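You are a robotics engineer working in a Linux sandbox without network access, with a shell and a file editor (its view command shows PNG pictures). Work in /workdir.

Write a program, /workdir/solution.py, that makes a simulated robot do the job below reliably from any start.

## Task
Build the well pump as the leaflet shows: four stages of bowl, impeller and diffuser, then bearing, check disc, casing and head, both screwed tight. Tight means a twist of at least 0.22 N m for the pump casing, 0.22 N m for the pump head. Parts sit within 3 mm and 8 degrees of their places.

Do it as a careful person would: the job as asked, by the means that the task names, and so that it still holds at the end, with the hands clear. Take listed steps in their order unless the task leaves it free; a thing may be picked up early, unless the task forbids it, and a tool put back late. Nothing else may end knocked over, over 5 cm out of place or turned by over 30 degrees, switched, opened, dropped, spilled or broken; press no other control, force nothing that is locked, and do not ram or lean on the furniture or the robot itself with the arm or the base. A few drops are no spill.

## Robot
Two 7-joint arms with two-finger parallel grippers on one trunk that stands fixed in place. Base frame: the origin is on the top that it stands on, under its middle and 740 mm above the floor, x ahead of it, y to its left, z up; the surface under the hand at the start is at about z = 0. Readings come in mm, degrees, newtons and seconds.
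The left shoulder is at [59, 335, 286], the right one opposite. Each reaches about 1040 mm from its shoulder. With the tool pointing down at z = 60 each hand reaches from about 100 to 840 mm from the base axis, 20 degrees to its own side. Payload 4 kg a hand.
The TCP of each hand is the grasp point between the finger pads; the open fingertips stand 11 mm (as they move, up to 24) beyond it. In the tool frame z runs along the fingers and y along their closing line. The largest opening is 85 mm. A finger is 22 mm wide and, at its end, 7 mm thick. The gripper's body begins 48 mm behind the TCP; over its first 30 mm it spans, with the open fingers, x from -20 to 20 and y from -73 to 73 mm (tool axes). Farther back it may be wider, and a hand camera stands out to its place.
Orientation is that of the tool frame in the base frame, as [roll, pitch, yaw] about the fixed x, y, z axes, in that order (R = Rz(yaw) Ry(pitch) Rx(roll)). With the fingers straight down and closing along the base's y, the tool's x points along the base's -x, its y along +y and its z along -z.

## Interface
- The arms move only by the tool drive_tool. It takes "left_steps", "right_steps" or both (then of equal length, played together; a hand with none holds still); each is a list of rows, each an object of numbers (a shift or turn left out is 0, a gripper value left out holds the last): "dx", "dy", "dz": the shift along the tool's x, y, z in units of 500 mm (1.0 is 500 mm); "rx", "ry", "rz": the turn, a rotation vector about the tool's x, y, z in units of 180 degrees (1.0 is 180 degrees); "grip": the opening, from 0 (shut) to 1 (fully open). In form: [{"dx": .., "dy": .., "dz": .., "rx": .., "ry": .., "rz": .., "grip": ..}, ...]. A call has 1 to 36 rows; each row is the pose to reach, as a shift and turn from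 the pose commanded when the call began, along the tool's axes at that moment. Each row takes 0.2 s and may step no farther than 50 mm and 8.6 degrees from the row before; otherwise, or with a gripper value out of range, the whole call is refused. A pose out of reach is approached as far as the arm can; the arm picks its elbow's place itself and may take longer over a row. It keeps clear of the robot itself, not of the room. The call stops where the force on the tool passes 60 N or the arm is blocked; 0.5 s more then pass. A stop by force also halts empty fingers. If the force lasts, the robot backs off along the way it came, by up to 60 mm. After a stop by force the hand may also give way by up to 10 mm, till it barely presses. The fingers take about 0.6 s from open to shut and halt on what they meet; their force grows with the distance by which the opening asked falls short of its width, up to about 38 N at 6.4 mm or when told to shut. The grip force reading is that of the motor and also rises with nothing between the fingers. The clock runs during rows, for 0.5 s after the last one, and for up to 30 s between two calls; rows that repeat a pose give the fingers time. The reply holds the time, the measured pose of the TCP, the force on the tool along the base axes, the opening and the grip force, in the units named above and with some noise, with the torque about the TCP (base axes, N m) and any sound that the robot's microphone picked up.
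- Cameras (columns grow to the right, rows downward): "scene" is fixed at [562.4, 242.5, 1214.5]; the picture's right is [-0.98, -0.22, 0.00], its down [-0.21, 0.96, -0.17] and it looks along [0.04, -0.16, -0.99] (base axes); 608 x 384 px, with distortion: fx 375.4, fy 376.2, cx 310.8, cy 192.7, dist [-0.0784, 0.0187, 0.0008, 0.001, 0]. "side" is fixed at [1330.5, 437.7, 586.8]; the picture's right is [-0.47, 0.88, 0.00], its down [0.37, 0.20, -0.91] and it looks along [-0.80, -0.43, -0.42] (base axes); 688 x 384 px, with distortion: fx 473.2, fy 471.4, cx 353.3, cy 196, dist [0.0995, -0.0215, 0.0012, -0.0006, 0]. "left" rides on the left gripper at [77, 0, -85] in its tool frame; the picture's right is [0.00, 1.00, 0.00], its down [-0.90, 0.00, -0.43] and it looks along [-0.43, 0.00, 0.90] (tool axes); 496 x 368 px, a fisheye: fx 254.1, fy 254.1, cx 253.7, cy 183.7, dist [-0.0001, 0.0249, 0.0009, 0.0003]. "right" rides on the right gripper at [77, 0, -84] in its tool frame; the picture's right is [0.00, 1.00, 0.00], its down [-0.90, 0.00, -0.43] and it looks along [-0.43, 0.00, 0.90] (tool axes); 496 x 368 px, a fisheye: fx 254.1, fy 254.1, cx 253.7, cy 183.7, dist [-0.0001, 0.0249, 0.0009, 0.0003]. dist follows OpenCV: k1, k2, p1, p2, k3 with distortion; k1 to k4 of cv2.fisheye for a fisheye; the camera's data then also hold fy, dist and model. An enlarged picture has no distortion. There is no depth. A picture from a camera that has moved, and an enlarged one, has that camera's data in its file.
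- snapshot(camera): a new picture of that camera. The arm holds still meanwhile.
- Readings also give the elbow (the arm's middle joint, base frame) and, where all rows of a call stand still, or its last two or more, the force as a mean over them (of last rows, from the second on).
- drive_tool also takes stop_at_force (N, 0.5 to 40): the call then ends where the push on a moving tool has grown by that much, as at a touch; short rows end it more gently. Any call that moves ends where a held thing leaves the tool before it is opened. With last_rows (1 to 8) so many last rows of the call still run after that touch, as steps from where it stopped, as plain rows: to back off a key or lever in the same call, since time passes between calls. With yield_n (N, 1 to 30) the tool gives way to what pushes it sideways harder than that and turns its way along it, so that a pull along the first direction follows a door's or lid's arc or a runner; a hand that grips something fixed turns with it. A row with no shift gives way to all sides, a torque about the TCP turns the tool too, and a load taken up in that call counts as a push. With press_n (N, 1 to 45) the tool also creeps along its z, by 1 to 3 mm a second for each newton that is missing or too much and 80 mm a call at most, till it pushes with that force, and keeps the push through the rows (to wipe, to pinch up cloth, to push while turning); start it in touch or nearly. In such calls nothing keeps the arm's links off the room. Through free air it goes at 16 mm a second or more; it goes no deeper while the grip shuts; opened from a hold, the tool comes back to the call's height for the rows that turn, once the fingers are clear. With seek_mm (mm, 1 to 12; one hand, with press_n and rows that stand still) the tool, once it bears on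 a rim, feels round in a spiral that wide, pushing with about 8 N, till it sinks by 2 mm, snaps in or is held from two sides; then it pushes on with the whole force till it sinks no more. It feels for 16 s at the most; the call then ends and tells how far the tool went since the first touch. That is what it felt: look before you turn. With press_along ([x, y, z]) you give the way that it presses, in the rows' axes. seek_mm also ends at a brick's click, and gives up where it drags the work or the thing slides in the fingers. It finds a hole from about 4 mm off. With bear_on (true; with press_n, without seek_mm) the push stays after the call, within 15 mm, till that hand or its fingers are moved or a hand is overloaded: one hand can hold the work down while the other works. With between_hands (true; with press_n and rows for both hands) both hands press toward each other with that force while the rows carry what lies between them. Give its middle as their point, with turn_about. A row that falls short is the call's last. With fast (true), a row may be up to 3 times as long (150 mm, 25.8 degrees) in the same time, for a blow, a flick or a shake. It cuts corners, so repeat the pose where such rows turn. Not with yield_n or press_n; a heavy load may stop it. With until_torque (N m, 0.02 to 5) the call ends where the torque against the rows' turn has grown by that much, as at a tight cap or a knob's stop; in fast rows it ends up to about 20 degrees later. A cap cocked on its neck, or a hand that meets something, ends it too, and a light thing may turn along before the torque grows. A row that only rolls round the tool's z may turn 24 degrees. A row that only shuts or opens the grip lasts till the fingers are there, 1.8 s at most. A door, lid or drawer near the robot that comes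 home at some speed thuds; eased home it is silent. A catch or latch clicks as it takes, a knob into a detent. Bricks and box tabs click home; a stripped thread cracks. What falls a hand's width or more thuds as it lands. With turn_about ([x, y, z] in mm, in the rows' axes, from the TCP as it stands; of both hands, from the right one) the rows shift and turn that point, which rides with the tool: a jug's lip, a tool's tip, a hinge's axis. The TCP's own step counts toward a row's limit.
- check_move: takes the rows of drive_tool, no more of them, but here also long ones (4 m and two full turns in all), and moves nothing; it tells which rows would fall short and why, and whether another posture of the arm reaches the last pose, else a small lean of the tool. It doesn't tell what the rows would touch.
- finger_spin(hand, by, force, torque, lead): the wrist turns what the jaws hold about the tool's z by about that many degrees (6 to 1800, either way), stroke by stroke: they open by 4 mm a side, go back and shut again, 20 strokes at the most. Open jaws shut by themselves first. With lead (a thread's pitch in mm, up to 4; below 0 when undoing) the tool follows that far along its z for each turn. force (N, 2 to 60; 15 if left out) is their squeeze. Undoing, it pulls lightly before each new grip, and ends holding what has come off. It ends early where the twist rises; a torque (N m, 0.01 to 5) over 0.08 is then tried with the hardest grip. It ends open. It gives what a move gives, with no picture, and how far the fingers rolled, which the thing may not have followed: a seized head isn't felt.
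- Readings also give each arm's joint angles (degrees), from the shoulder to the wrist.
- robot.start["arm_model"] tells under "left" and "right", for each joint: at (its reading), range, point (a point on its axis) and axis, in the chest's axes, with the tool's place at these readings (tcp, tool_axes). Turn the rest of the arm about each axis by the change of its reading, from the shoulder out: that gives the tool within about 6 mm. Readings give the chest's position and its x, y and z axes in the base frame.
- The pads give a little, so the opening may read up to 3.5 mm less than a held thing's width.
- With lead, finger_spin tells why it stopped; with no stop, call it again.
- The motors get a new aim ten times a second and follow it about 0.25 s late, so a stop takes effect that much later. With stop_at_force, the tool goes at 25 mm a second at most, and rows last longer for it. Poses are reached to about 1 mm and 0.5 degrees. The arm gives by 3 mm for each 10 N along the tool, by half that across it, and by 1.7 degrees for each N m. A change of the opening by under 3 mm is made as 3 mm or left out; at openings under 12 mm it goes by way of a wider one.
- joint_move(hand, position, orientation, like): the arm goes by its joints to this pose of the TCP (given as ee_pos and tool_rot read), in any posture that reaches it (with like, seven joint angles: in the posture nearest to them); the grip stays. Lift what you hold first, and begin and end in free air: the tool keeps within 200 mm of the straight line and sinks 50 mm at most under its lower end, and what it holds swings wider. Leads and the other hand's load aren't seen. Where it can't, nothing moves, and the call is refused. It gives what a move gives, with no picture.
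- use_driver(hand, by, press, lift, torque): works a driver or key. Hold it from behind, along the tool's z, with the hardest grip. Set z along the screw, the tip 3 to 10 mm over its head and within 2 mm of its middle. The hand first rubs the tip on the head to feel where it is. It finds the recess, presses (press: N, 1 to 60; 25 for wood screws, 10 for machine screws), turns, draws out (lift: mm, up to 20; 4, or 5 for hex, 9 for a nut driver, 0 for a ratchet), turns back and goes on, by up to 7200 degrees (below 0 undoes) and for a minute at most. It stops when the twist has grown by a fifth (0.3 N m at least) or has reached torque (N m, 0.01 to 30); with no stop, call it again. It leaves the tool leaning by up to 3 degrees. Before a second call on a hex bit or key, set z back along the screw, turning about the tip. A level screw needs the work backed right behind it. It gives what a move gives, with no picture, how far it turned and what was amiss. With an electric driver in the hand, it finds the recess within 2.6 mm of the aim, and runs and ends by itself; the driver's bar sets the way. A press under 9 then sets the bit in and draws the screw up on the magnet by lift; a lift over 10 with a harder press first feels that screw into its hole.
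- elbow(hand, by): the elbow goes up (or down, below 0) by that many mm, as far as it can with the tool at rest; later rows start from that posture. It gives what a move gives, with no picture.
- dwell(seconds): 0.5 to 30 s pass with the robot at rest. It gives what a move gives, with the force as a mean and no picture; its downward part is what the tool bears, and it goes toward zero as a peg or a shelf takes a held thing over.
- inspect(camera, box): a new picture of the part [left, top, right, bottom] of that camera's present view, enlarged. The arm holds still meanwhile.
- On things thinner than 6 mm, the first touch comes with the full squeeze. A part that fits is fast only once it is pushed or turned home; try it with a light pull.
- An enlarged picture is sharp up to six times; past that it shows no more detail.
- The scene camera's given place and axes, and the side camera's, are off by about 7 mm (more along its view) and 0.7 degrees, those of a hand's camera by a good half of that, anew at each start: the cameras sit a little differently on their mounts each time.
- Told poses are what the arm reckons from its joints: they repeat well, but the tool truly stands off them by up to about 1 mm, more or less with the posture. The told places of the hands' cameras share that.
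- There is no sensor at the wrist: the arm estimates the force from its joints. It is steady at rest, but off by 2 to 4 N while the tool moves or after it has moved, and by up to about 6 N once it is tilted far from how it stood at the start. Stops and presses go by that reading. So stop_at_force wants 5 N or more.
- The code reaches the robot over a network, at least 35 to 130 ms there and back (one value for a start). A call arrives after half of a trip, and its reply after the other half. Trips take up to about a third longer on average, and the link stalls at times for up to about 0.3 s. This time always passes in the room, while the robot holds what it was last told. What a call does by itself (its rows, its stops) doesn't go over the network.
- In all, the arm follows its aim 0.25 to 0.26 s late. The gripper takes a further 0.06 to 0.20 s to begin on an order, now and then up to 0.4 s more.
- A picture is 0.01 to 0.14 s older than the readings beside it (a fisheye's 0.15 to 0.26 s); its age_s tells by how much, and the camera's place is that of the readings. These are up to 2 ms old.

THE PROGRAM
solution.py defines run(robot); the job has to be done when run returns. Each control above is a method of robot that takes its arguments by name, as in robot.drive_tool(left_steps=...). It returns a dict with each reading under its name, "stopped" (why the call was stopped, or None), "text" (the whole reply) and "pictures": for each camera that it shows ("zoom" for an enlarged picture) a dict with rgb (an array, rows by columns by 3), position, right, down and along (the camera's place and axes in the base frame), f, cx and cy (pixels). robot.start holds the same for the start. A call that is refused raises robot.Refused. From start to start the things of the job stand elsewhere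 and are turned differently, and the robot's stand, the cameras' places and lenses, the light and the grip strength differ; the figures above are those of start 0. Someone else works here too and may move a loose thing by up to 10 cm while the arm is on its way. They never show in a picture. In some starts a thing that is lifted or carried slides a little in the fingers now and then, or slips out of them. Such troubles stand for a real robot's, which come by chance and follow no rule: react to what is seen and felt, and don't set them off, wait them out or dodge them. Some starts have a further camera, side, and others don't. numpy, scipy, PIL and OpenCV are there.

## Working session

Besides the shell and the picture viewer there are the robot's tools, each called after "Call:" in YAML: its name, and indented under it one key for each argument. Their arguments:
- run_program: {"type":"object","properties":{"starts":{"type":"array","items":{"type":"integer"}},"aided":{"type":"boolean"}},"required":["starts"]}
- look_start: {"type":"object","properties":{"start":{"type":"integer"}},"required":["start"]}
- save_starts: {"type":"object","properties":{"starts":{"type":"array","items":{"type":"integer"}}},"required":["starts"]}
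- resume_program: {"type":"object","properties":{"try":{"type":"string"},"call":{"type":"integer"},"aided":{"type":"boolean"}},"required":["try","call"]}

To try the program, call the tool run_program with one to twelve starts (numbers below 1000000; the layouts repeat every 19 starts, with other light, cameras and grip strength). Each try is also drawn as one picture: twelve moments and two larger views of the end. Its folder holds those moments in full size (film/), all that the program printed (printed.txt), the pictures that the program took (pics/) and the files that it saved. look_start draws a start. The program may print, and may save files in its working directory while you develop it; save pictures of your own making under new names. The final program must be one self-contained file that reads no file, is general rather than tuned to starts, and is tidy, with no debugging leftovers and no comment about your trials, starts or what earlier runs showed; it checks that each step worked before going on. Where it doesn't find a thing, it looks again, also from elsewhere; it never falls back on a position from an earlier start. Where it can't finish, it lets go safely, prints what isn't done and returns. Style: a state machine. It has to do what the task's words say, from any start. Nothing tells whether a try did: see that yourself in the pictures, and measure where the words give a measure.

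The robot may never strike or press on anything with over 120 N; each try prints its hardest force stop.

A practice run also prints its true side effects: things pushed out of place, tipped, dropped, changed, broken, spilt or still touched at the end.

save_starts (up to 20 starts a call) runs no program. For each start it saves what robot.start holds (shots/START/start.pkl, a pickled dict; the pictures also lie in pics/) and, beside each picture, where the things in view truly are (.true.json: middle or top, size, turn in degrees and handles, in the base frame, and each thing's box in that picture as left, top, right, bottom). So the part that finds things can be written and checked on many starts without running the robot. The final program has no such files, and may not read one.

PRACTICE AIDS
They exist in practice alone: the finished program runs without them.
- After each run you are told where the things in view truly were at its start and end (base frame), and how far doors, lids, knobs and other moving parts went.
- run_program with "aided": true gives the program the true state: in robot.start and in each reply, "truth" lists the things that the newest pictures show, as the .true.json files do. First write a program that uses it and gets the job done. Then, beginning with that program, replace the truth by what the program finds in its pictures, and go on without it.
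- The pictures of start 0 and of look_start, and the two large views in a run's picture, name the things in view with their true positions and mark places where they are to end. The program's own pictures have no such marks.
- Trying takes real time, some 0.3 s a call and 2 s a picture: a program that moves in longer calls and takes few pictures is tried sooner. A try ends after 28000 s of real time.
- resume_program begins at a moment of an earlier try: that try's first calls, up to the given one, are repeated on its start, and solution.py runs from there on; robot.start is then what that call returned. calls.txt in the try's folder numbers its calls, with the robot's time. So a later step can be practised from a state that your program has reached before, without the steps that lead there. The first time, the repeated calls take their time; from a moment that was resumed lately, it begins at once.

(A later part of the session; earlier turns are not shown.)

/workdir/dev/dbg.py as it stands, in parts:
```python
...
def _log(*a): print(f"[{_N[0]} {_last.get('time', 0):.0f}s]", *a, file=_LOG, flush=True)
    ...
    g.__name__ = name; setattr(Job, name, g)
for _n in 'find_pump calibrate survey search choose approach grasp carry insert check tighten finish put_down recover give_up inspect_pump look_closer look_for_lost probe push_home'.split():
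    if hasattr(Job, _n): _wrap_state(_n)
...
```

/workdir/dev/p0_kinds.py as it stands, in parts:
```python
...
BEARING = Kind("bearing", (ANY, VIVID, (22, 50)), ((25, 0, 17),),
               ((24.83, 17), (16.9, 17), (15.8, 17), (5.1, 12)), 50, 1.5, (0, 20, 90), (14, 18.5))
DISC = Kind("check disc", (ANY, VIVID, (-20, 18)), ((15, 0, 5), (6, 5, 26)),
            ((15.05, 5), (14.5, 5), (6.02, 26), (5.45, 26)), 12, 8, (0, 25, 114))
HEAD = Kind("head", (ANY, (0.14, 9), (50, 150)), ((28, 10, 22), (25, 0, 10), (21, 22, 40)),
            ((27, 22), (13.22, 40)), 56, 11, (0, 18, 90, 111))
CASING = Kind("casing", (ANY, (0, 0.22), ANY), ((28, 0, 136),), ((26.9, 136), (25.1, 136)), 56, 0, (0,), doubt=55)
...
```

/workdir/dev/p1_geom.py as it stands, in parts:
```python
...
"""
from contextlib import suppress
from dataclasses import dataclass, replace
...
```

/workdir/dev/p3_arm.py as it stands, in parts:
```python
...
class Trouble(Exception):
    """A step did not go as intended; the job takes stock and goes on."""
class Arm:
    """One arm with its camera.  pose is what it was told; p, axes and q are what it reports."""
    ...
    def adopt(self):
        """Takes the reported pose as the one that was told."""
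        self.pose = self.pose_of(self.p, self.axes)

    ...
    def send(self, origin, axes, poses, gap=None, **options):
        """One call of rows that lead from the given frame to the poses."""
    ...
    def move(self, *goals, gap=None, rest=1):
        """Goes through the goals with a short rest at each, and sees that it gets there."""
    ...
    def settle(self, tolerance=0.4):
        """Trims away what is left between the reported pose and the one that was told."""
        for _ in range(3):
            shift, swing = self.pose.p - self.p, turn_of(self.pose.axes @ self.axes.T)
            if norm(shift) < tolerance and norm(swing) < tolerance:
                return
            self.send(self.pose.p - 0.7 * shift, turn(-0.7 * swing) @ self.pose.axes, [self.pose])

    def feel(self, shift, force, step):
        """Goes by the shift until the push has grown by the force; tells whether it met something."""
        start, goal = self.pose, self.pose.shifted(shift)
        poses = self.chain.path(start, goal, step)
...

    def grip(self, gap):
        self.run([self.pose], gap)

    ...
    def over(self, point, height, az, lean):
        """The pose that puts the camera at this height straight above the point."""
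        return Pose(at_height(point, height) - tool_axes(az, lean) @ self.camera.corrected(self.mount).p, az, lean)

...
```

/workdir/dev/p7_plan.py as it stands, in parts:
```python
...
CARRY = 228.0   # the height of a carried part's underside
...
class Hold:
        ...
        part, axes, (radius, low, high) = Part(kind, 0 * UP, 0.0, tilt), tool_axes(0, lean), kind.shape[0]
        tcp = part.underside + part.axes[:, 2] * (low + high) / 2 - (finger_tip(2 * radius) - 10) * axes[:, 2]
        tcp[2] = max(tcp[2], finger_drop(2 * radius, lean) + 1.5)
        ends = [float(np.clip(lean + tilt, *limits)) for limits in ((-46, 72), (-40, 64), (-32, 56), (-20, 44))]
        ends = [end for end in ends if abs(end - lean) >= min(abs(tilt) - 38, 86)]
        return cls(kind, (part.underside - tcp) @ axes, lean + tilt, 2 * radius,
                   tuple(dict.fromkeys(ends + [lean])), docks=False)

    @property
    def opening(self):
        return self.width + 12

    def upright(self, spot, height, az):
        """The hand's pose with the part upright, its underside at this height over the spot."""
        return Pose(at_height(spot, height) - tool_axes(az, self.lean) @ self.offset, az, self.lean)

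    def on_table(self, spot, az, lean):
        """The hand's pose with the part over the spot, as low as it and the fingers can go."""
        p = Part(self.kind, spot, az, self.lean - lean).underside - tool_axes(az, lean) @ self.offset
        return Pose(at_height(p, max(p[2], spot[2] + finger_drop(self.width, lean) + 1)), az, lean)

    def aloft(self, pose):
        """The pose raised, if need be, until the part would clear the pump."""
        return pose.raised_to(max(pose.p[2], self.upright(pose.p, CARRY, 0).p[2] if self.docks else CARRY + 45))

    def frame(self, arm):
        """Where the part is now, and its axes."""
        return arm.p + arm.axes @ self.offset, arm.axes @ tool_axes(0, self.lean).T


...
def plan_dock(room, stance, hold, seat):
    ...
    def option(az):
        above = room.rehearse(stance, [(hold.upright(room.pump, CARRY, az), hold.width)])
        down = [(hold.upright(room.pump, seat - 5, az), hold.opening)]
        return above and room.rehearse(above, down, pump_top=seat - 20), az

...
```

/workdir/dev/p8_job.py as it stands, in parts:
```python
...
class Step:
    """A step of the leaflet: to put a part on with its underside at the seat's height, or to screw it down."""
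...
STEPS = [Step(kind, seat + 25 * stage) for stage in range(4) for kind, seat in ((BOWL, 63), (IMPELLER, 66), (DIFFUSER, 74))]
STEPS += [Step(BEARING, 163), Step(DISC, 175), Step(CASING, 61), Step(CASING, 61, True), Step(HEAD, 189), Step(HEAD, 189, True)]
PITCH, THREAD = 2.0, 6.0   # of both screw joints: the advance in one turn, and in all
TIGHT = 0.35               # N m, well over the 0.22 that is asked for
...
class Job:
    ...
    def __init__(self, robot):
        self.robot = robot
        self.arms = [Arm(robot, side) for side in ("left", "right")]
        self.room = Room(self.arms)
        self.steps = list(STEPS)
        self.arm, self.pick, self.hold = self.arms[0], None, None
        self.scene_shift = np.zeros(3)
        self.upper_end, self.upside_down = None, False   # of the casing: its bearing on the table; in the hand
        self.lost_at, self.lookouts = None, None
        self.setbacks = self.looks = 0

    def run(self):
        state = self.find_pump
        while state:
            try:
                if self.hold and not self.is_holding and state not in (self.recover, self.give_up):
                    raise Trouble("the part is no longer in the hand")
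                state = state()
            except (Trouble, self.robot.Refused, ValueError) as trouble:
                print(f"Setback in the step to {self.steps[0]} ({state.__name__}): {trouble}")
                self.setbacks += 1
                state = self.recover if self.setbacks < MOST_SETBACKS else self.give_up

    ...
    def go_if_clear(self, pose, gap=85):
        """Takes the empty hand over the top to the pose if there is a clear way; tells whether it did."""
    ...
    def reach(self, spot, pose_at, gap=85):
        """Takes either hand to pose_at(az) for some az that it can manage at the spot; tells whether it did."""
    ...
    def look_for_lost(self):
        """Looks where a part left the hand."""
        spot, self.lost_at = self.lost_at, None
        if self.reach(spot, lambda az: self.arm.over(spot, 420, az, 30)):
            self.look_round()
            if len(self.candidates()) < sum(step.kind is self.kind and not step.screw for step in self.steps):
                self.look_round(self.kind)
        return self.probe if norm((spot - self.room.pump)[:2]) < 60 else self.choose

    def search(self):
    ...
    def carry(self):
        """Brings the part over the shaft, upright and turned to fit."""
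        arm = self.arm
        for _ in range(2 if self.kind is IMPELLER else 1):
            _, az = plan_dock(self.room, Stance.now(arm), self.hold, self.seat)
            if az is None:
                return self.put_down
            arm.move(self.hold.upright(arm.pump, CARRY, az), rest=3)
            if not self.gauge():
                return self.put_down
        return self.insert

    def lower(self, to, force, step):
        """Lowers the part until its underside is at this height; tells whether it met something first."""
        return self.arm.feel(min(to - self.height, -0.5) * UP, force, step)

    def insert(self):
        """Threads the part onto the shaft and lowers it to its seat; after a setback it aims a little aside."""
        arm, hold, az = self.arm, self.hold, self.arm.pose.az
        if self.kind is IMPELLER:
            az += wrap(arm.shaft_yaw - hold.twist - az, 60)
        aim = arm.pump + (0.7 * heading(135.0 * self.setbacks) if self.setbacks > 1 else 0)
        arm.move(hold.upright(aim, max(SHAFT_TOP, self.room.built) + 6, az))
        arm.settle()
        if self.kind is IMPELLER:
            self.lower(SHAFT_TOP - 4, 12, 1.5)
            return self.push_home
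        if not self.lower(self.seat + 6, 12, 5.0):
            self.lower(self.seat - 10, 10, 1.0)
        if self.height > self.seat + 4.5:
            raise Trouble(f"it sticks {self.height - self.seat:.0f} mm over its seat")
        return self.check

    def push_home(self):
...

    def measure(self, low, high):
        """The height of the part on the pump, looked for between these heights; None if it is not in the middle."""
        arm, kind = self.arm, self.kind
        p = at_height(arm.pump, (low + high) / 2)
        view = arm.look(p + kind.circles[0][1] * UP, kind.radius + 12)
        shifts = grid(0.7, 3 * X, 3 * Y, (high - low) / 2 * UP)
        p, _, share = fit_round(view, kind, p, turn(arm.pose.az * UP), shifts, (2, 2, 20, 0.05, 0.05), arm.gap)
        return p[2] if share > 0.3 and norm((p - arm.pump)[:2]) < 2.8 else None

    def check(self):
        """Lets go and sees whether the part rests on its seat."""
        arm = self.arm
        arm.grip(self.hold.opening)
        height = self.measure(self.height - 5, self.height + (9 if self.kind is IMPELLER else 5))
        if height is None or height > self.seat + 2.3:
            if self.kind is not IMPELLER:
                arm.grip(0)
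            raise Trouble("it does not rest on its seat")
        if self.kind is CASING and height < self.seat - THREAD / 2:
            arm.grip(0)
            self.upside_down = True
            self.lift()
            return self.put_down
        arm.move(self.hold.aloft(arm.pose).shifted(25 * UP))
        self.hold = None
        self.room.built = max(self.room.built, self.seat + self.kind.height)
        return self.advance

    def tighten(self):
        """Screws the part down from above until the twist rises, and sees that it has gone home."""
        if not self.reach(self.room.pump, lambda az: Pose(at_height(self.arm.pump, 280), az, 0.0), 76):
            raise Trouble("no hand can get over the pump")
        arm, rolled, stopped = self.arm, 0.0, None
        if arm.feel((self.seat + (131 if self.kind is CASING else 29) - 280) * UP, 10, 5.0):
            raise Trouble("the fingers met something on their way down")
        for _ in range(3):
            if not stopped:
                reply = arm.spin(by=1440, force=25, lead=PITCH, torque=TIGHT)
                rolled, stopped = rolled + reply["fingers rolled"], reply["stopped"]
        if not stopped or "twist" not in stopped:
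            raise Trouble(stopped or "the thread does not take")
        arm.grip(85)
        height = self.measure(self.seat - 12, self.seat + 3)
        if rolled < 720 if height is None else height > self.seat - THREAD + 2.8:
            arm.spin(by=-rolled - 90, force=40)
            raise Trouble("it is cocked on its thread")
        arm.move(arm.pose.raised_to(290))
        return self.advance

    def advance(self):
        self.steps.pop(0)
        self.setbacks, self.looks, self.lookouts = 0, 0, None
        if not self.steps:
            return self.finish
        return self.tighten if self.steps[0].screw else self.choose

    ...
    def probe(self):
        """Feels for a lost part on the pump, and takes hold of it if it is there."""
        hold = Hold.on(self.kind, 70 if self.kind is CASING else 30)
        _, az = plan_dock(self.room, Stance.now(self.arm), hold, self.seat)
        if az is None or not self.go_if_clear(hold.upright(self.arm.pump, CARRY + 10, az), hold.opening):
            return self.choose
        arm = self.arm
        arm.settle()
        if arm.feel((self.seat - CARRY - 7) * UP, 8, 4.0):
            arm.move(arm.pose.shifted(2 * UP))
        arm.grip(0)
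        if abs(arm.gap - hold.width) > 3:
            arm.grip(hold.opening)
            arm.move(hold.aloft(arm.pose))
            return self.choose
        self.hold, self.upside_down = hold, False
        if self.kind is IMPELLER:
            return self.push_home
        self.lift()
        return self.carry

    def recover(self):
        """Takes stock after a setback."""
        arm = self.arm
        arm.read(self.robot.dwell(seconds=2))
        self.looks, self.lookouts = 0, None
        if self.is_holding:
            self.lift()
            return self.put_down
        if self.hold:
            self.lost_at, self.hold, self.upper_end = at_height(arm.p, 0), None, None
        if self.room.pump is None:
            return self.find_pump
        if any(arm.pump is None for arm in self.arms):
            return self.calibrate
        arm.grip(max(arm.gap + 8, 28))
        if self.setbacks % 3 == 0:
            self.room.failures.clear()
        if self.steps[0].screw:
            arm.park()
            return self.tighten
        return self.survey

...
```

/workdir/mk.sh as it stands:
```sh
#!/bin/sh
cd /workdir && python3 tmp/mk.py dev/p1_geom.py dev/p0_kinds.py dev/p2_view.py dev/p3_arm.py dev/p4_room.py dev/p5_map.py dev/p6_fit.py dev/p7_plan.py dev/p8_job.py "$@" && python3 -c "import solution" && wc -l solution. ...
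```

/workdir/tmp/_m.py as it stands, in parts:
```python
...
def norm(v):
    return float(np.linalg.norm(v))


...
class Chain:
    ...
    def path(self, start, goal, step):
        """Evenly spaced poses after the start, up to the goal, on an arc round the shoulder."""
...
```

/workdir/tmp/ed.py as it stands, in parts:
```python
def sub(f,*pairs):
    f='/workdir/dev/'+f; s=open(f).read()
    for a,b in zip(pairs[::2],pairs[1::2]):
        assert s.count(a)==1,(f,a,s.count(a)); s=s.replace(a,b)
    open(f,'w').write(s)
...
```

```bash
cd /workdir; cat > tmp/z1.py <<'E'
import sys; sys.path.insert(0,'tmp')
from ed import *
sub('dev/p3_arm.py','''    def grip(self, gap):
''','''    def seek(self):
        """Presses straight down, gently, and feels round for the way in."""
        axes = self.pose.axes
        self.send(self.pose.p, axes, [self.pose] * 2, press_n=10, seek_mm=3, press_along=(-axes[2]).tolist())
        self.adopt()

    def grip(self, gap):
''')
sub('dev/p7_plan.py','''    def upright(self, spot, height, az):
''','''    @property
    def carry(self):
        """The height for the part's underside at which it clears the pump, even if it slides down in the fingers."""
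        return CARRY + (50 if self.kind is CASING else 0)

    def upright(self, spot, height, az):
''','self.upright(pose.p, CARRY, 0).p[2] if self.docks else CARRY + 45','self.upright(pose.p, self.carry, 0).p[2] if self.docks else CARRY + 45',
'hold.upright(room.pump, CARRY, az)','hold.upright(room.pump, hold.carry, az)')
sub('dev/p8_job.py','self.hold.upright(arm.pump, CARRY, az)','self.hold.upright(arm.pump, self.hold.carry, az)',
'''        if not self.lower(self.seat + 6, 12, 5.0):
            self.lower(self.seat - 10, 10, 1.0)
        if self.height > self.seat + 4.5:
            raise Trouble(f"it sticks {self.height - self.seat:.0f} mm over its seat")
        return self.check
''','''        for _ in range(3):
            if not self.lower(self.seat + 6, 12, 5.0):
                self.lower(self.seat - 10, 10, 1.0)
            if self.height > self.seat + 4.5:
                arm.seek()
            if self.height < self.seat + 4.5:
                return self.check
        raise Trouble(f"it sticks {self.height - self.seat:.0f} mm over its seat")
''',
'''    def measure(self, low, high):
        """The height of the part on the pump, looked for between these heights; None if it is not in the middle."""
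        arm, kind = self.arm, self.kind
''','''    def measure(self, kind, low, high):
        """The height of such a part on the pump, looked for between these heights; None if it is not in the middle."""
        arm = self.arm
''','self.measure(self.height - 5,','self.measure(self.kind, self.height - 5,','self.measure(self.seat - 12,','self.measure(self.kind, self.seat - 12,',
'''        self.hold = None
        arm.move(hold.aloft(down))
        return self.choose
''','''        self.hold = None
        arm.move(hold.aloft(down))
        return self.review

    def review(self):
        """Sees whether the check disc, which only lies on the bearing, is still there for the casing to go over it."""
        pump, seat = self.room.pump, DISC_STEP.seat
        if (self.kind is CASING and self.reach(pump, lambda az: self.arm.over(pump, 370, az, 30))
                and self.measure(DISC, seat - 3, seat + 3) is None):
            self.steps.insert(0, DISC_STEP)
            self.room.built, self.lost_at = seat + 5, pump
            raise Trouble("it has left its seat")
        return self.choose
''',
'''        if az is None or not self.go_if_clear(hold.upright(self.arm.pump, CARRY + 10, az), hold.opening):
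            return self.choose
''','''        if az is None or not self.go_if_clear(hold.upright(self.arm.pump, CARRY + 10, az), hold.opening):
            return self.review
''','''            arm.move(hold.aloft(arm.pose))
            return self.choose
''','''            arm.move(hold.aloft(arm.pose))
            return self.review
''',
'''        return self.probe if norm((spot - self.room.pump)[:2]) < 60 else self.choose
''','''        return self.probe if norm((spot - self.room.pump)[:2]) < 60 else self.review
''',
'''STEPS += [Step(BEARING, 163), Step(DISC, 175), Step(CASING, 61), Step(CASING, 61, True), Step(HEAD, 189), Step(HEAD, 189, True)]
''','''DISC_STEP = Step(DISC, 175)
STEPS += [Step(BEARING, 163), DISC_STEP, Step(CASING, 61), Step(CASING, 61, True), Step(HEAD, 189), Step(HEAD, 189, True)]
''')
sub('dev/dbg.py','probe push_home','probe push_home review')
E
python3 tmp/z1.py; cat >> dev/dbg.py <<'E'
_seek = Arm.seek
def _k2(self):
    _seek(self); _log('   seek', self.force, _J[0].hold.frame(self)[0] - self.pump, self.gap)
Arm.seek = _k2
E
./mk.sh dev/dbg.py; cat tmp/w9.py | head -50
```

```text
import sys,time; sys.path.insert(0,'tmp')
from lib import *
S=full(); K=list(kinds(S).values())
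class R: pass
def setup(s):
    run=f'017_start{s}' if s<10 else f'018_start{s}'; r=R(); r.start=start(s); j=S.Job(r); arms,room=j.arms,j.room
    for a in arms: st=S.Stance.parked(a); a.q,a.pose=st.q,st.pose; a.shaft_yaw=90
    v=S.View.of(pic(pics(run,'*scene')[-1])); M=S.TableMap(v,[450,0],660,room.screens(),cell=4.); _,p,y=M.plate(); room.leaflet=M.leaflet(p,y)[1]
    P=np.array([(485,5,0),(345,-65,0),(345,-15,0),(295,-15,0),(345,35,0),(345,135,0),(295,-65,0)],float); room.pump=P[np.linalg.norm(P-p,axis=1).argmin()]; room.leaflet.foot+=room.pump-S.at_height(p,0); room.plate_yaw=y
    room.parts=[S.Part(k,S.at_height(u['centre'],0),u['yaw']+90*(k is S.CASING),90*(k is S.CASING),1,True) for u in truth(s) for k in K if k.name in u['name']]
    return j
if __name__=='__main__':
  rng=np.random.default_rng(int(sys.argv[1])); T={'bowl':[180,180,90],'diffuser':[180,90],'bearing':[180],'impeller':[127],'check disc':[114],'head':[111],'casing':[90,90,0]}
  for n in range(int(sys.argv[2])):
    s=rng.integers(19); j=setup(s); room=j.room; i=rng.choice([0,1,2,3,4,5,6,7,8,9,10,11,12,13,14,14,14,16]); 
    for st in S.STEPS[:i+1]:
        if not st.screw: room.parts.remove(min((p for p in room.parts if p.kind is st.kind),key=lambda p:S.norm(p.p-room.pump)))
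    j.steps=S.STEPS[i:]; room.built=max(63,*(st.seat+st.kind.height for st in S.STEPS[:i])) if i else 63; k=j.kind
    while True:
        part=S.Part(k,room.pump+rng.uniform(60,260)*S.heading(rng.uniform(0,360)),rng.uniform(0,360),rng.choice(T[k.name]),1,True)
        pts=part.cylinder[:3]+np.linspace(-1,1,5)[:,None]*part.cylinder[3:6]*max(k.height/2-k.radius,0)
        if S.cylinder_distance(pts,np.array(room.cylinders())).min()>k.radius and room.leaflet.distance(pts).min()>30: break
    if room.plate_distance(part.p[None])[0]<k.radius*0.6: part.p[2]=6
    room.parts.append(part); t0=time.time()
    how='dock' if not part.is_fallen and j.plan([part],S.plan_dock,j.seat) else 'down' if j.plan([part],S.plan_put_down,j.seat) else 'NONE'
    if how=='NONE' or time.time()-t0>8: print(s,i,k.name,part.p-room.pump,round(part.yaw),part.tilt,how,j.pick and j.pick.lean,'near',round(min([part.distance(o.p)-o.kind.radius for o in room.parts if o is not part]+[999])),f'{time.time()-t0:.0f}s',flush=True)
    else: print(how[:2]+str(j.pick.lean),end=' ')Traceback (most recent call last):
  File "/workdir/tmp/z1.py", line 3, in <module>
    sub('dev/p3_arm.py','''    def grip(self, gap):
    ~~~^^^^^^^^^^^^^^^^^^^^^^^^^^^^^^^^^^^^^^^^^^^^
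    ''','''    def seek(self):
    ^^^^^^^^^^^^^^^^^^^^^^^^^^
    ...<5 lines>...
        def grip(self, gap):
        ^^^^^^^^^^^^^^^^^^^^
    ''')
    ^^^^
  File "/workdir/tmp/ed.py", line 2, in sub
    f='/workdir/dev/'+f; s=open(f).read()
                           ~~~~^^^
FileNotFoundError: [Errno 2] No such file or directory: '/workdir/dev/dev/p3_arm.py'
Traceback (most recent call last):
  File "<string>", line 1, in <module>
    import solution
  File "/workdir/solution.py", line 1733, in <module>
    _seek = Arm.seek
            ^^^^^^^^
AttributeError: type object 'Arm' has no attribute 'seek'
```

```bash
cd /workdir; sed -i "s#sub('dev/#sub('#g" tmp/z1.py; cat >> tmp/z1.py <<'E'
sub('p1_geom.py','from contextlib','from collections import Counter\nfrom contextlib')
sub('p8_job.py','        self.setbacks = self.looks = 0\n','        self.tally, self.looks = Counter(), 0            # of setbacks by step; at the present part\n',
'self.setbacks += 1','self.tally[self.steps[0]] += 1',
'self.setbacks, self.looks, self.lookouts = 0, 0, None','self.looks, self.lookouts = 0, None',
'''    @property
    def is_holding''','''    @property
    def setbacks(self):
        return self.tally[self.steps[0]]

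    @property
    def is_holding''')
E
python3 tmp/z1.py; ./mk.sh dev/dbg.py; timeout 500 python3 tmp/w9.py 5 25
```

```text
1766 solution.py
do80 do-30 8 4 impeller [ 133.7 -198.8    0. ] 141 127 down -20 near 31 11s
do58 do46 do-30 0 14 casing [-28.5 -85.1   0. ] 161 90 NONE None near 261 1s
do0 9 5 diffuser [106.8   9.8   0. ] 336 90 down 20 near 95 19s
do0 do-15 do-15 18 3 bowl [147.2 117.3   0. ] 249 90 down -40 near 14 22s
do-20 2 14 casing [ -31.1 -132.5    0. ] 221 90 down -10 near 229 8s
do58 do-15 do-30 do-30 do-30 do58 do30 2 9 bowl [ 53.5 -61.2   6. ] 100 180 down 58 near 173 10s
8 8 diffuser [71.4  1.2  0. ] 70 90 NONE None near 135 0s
do-15 
```

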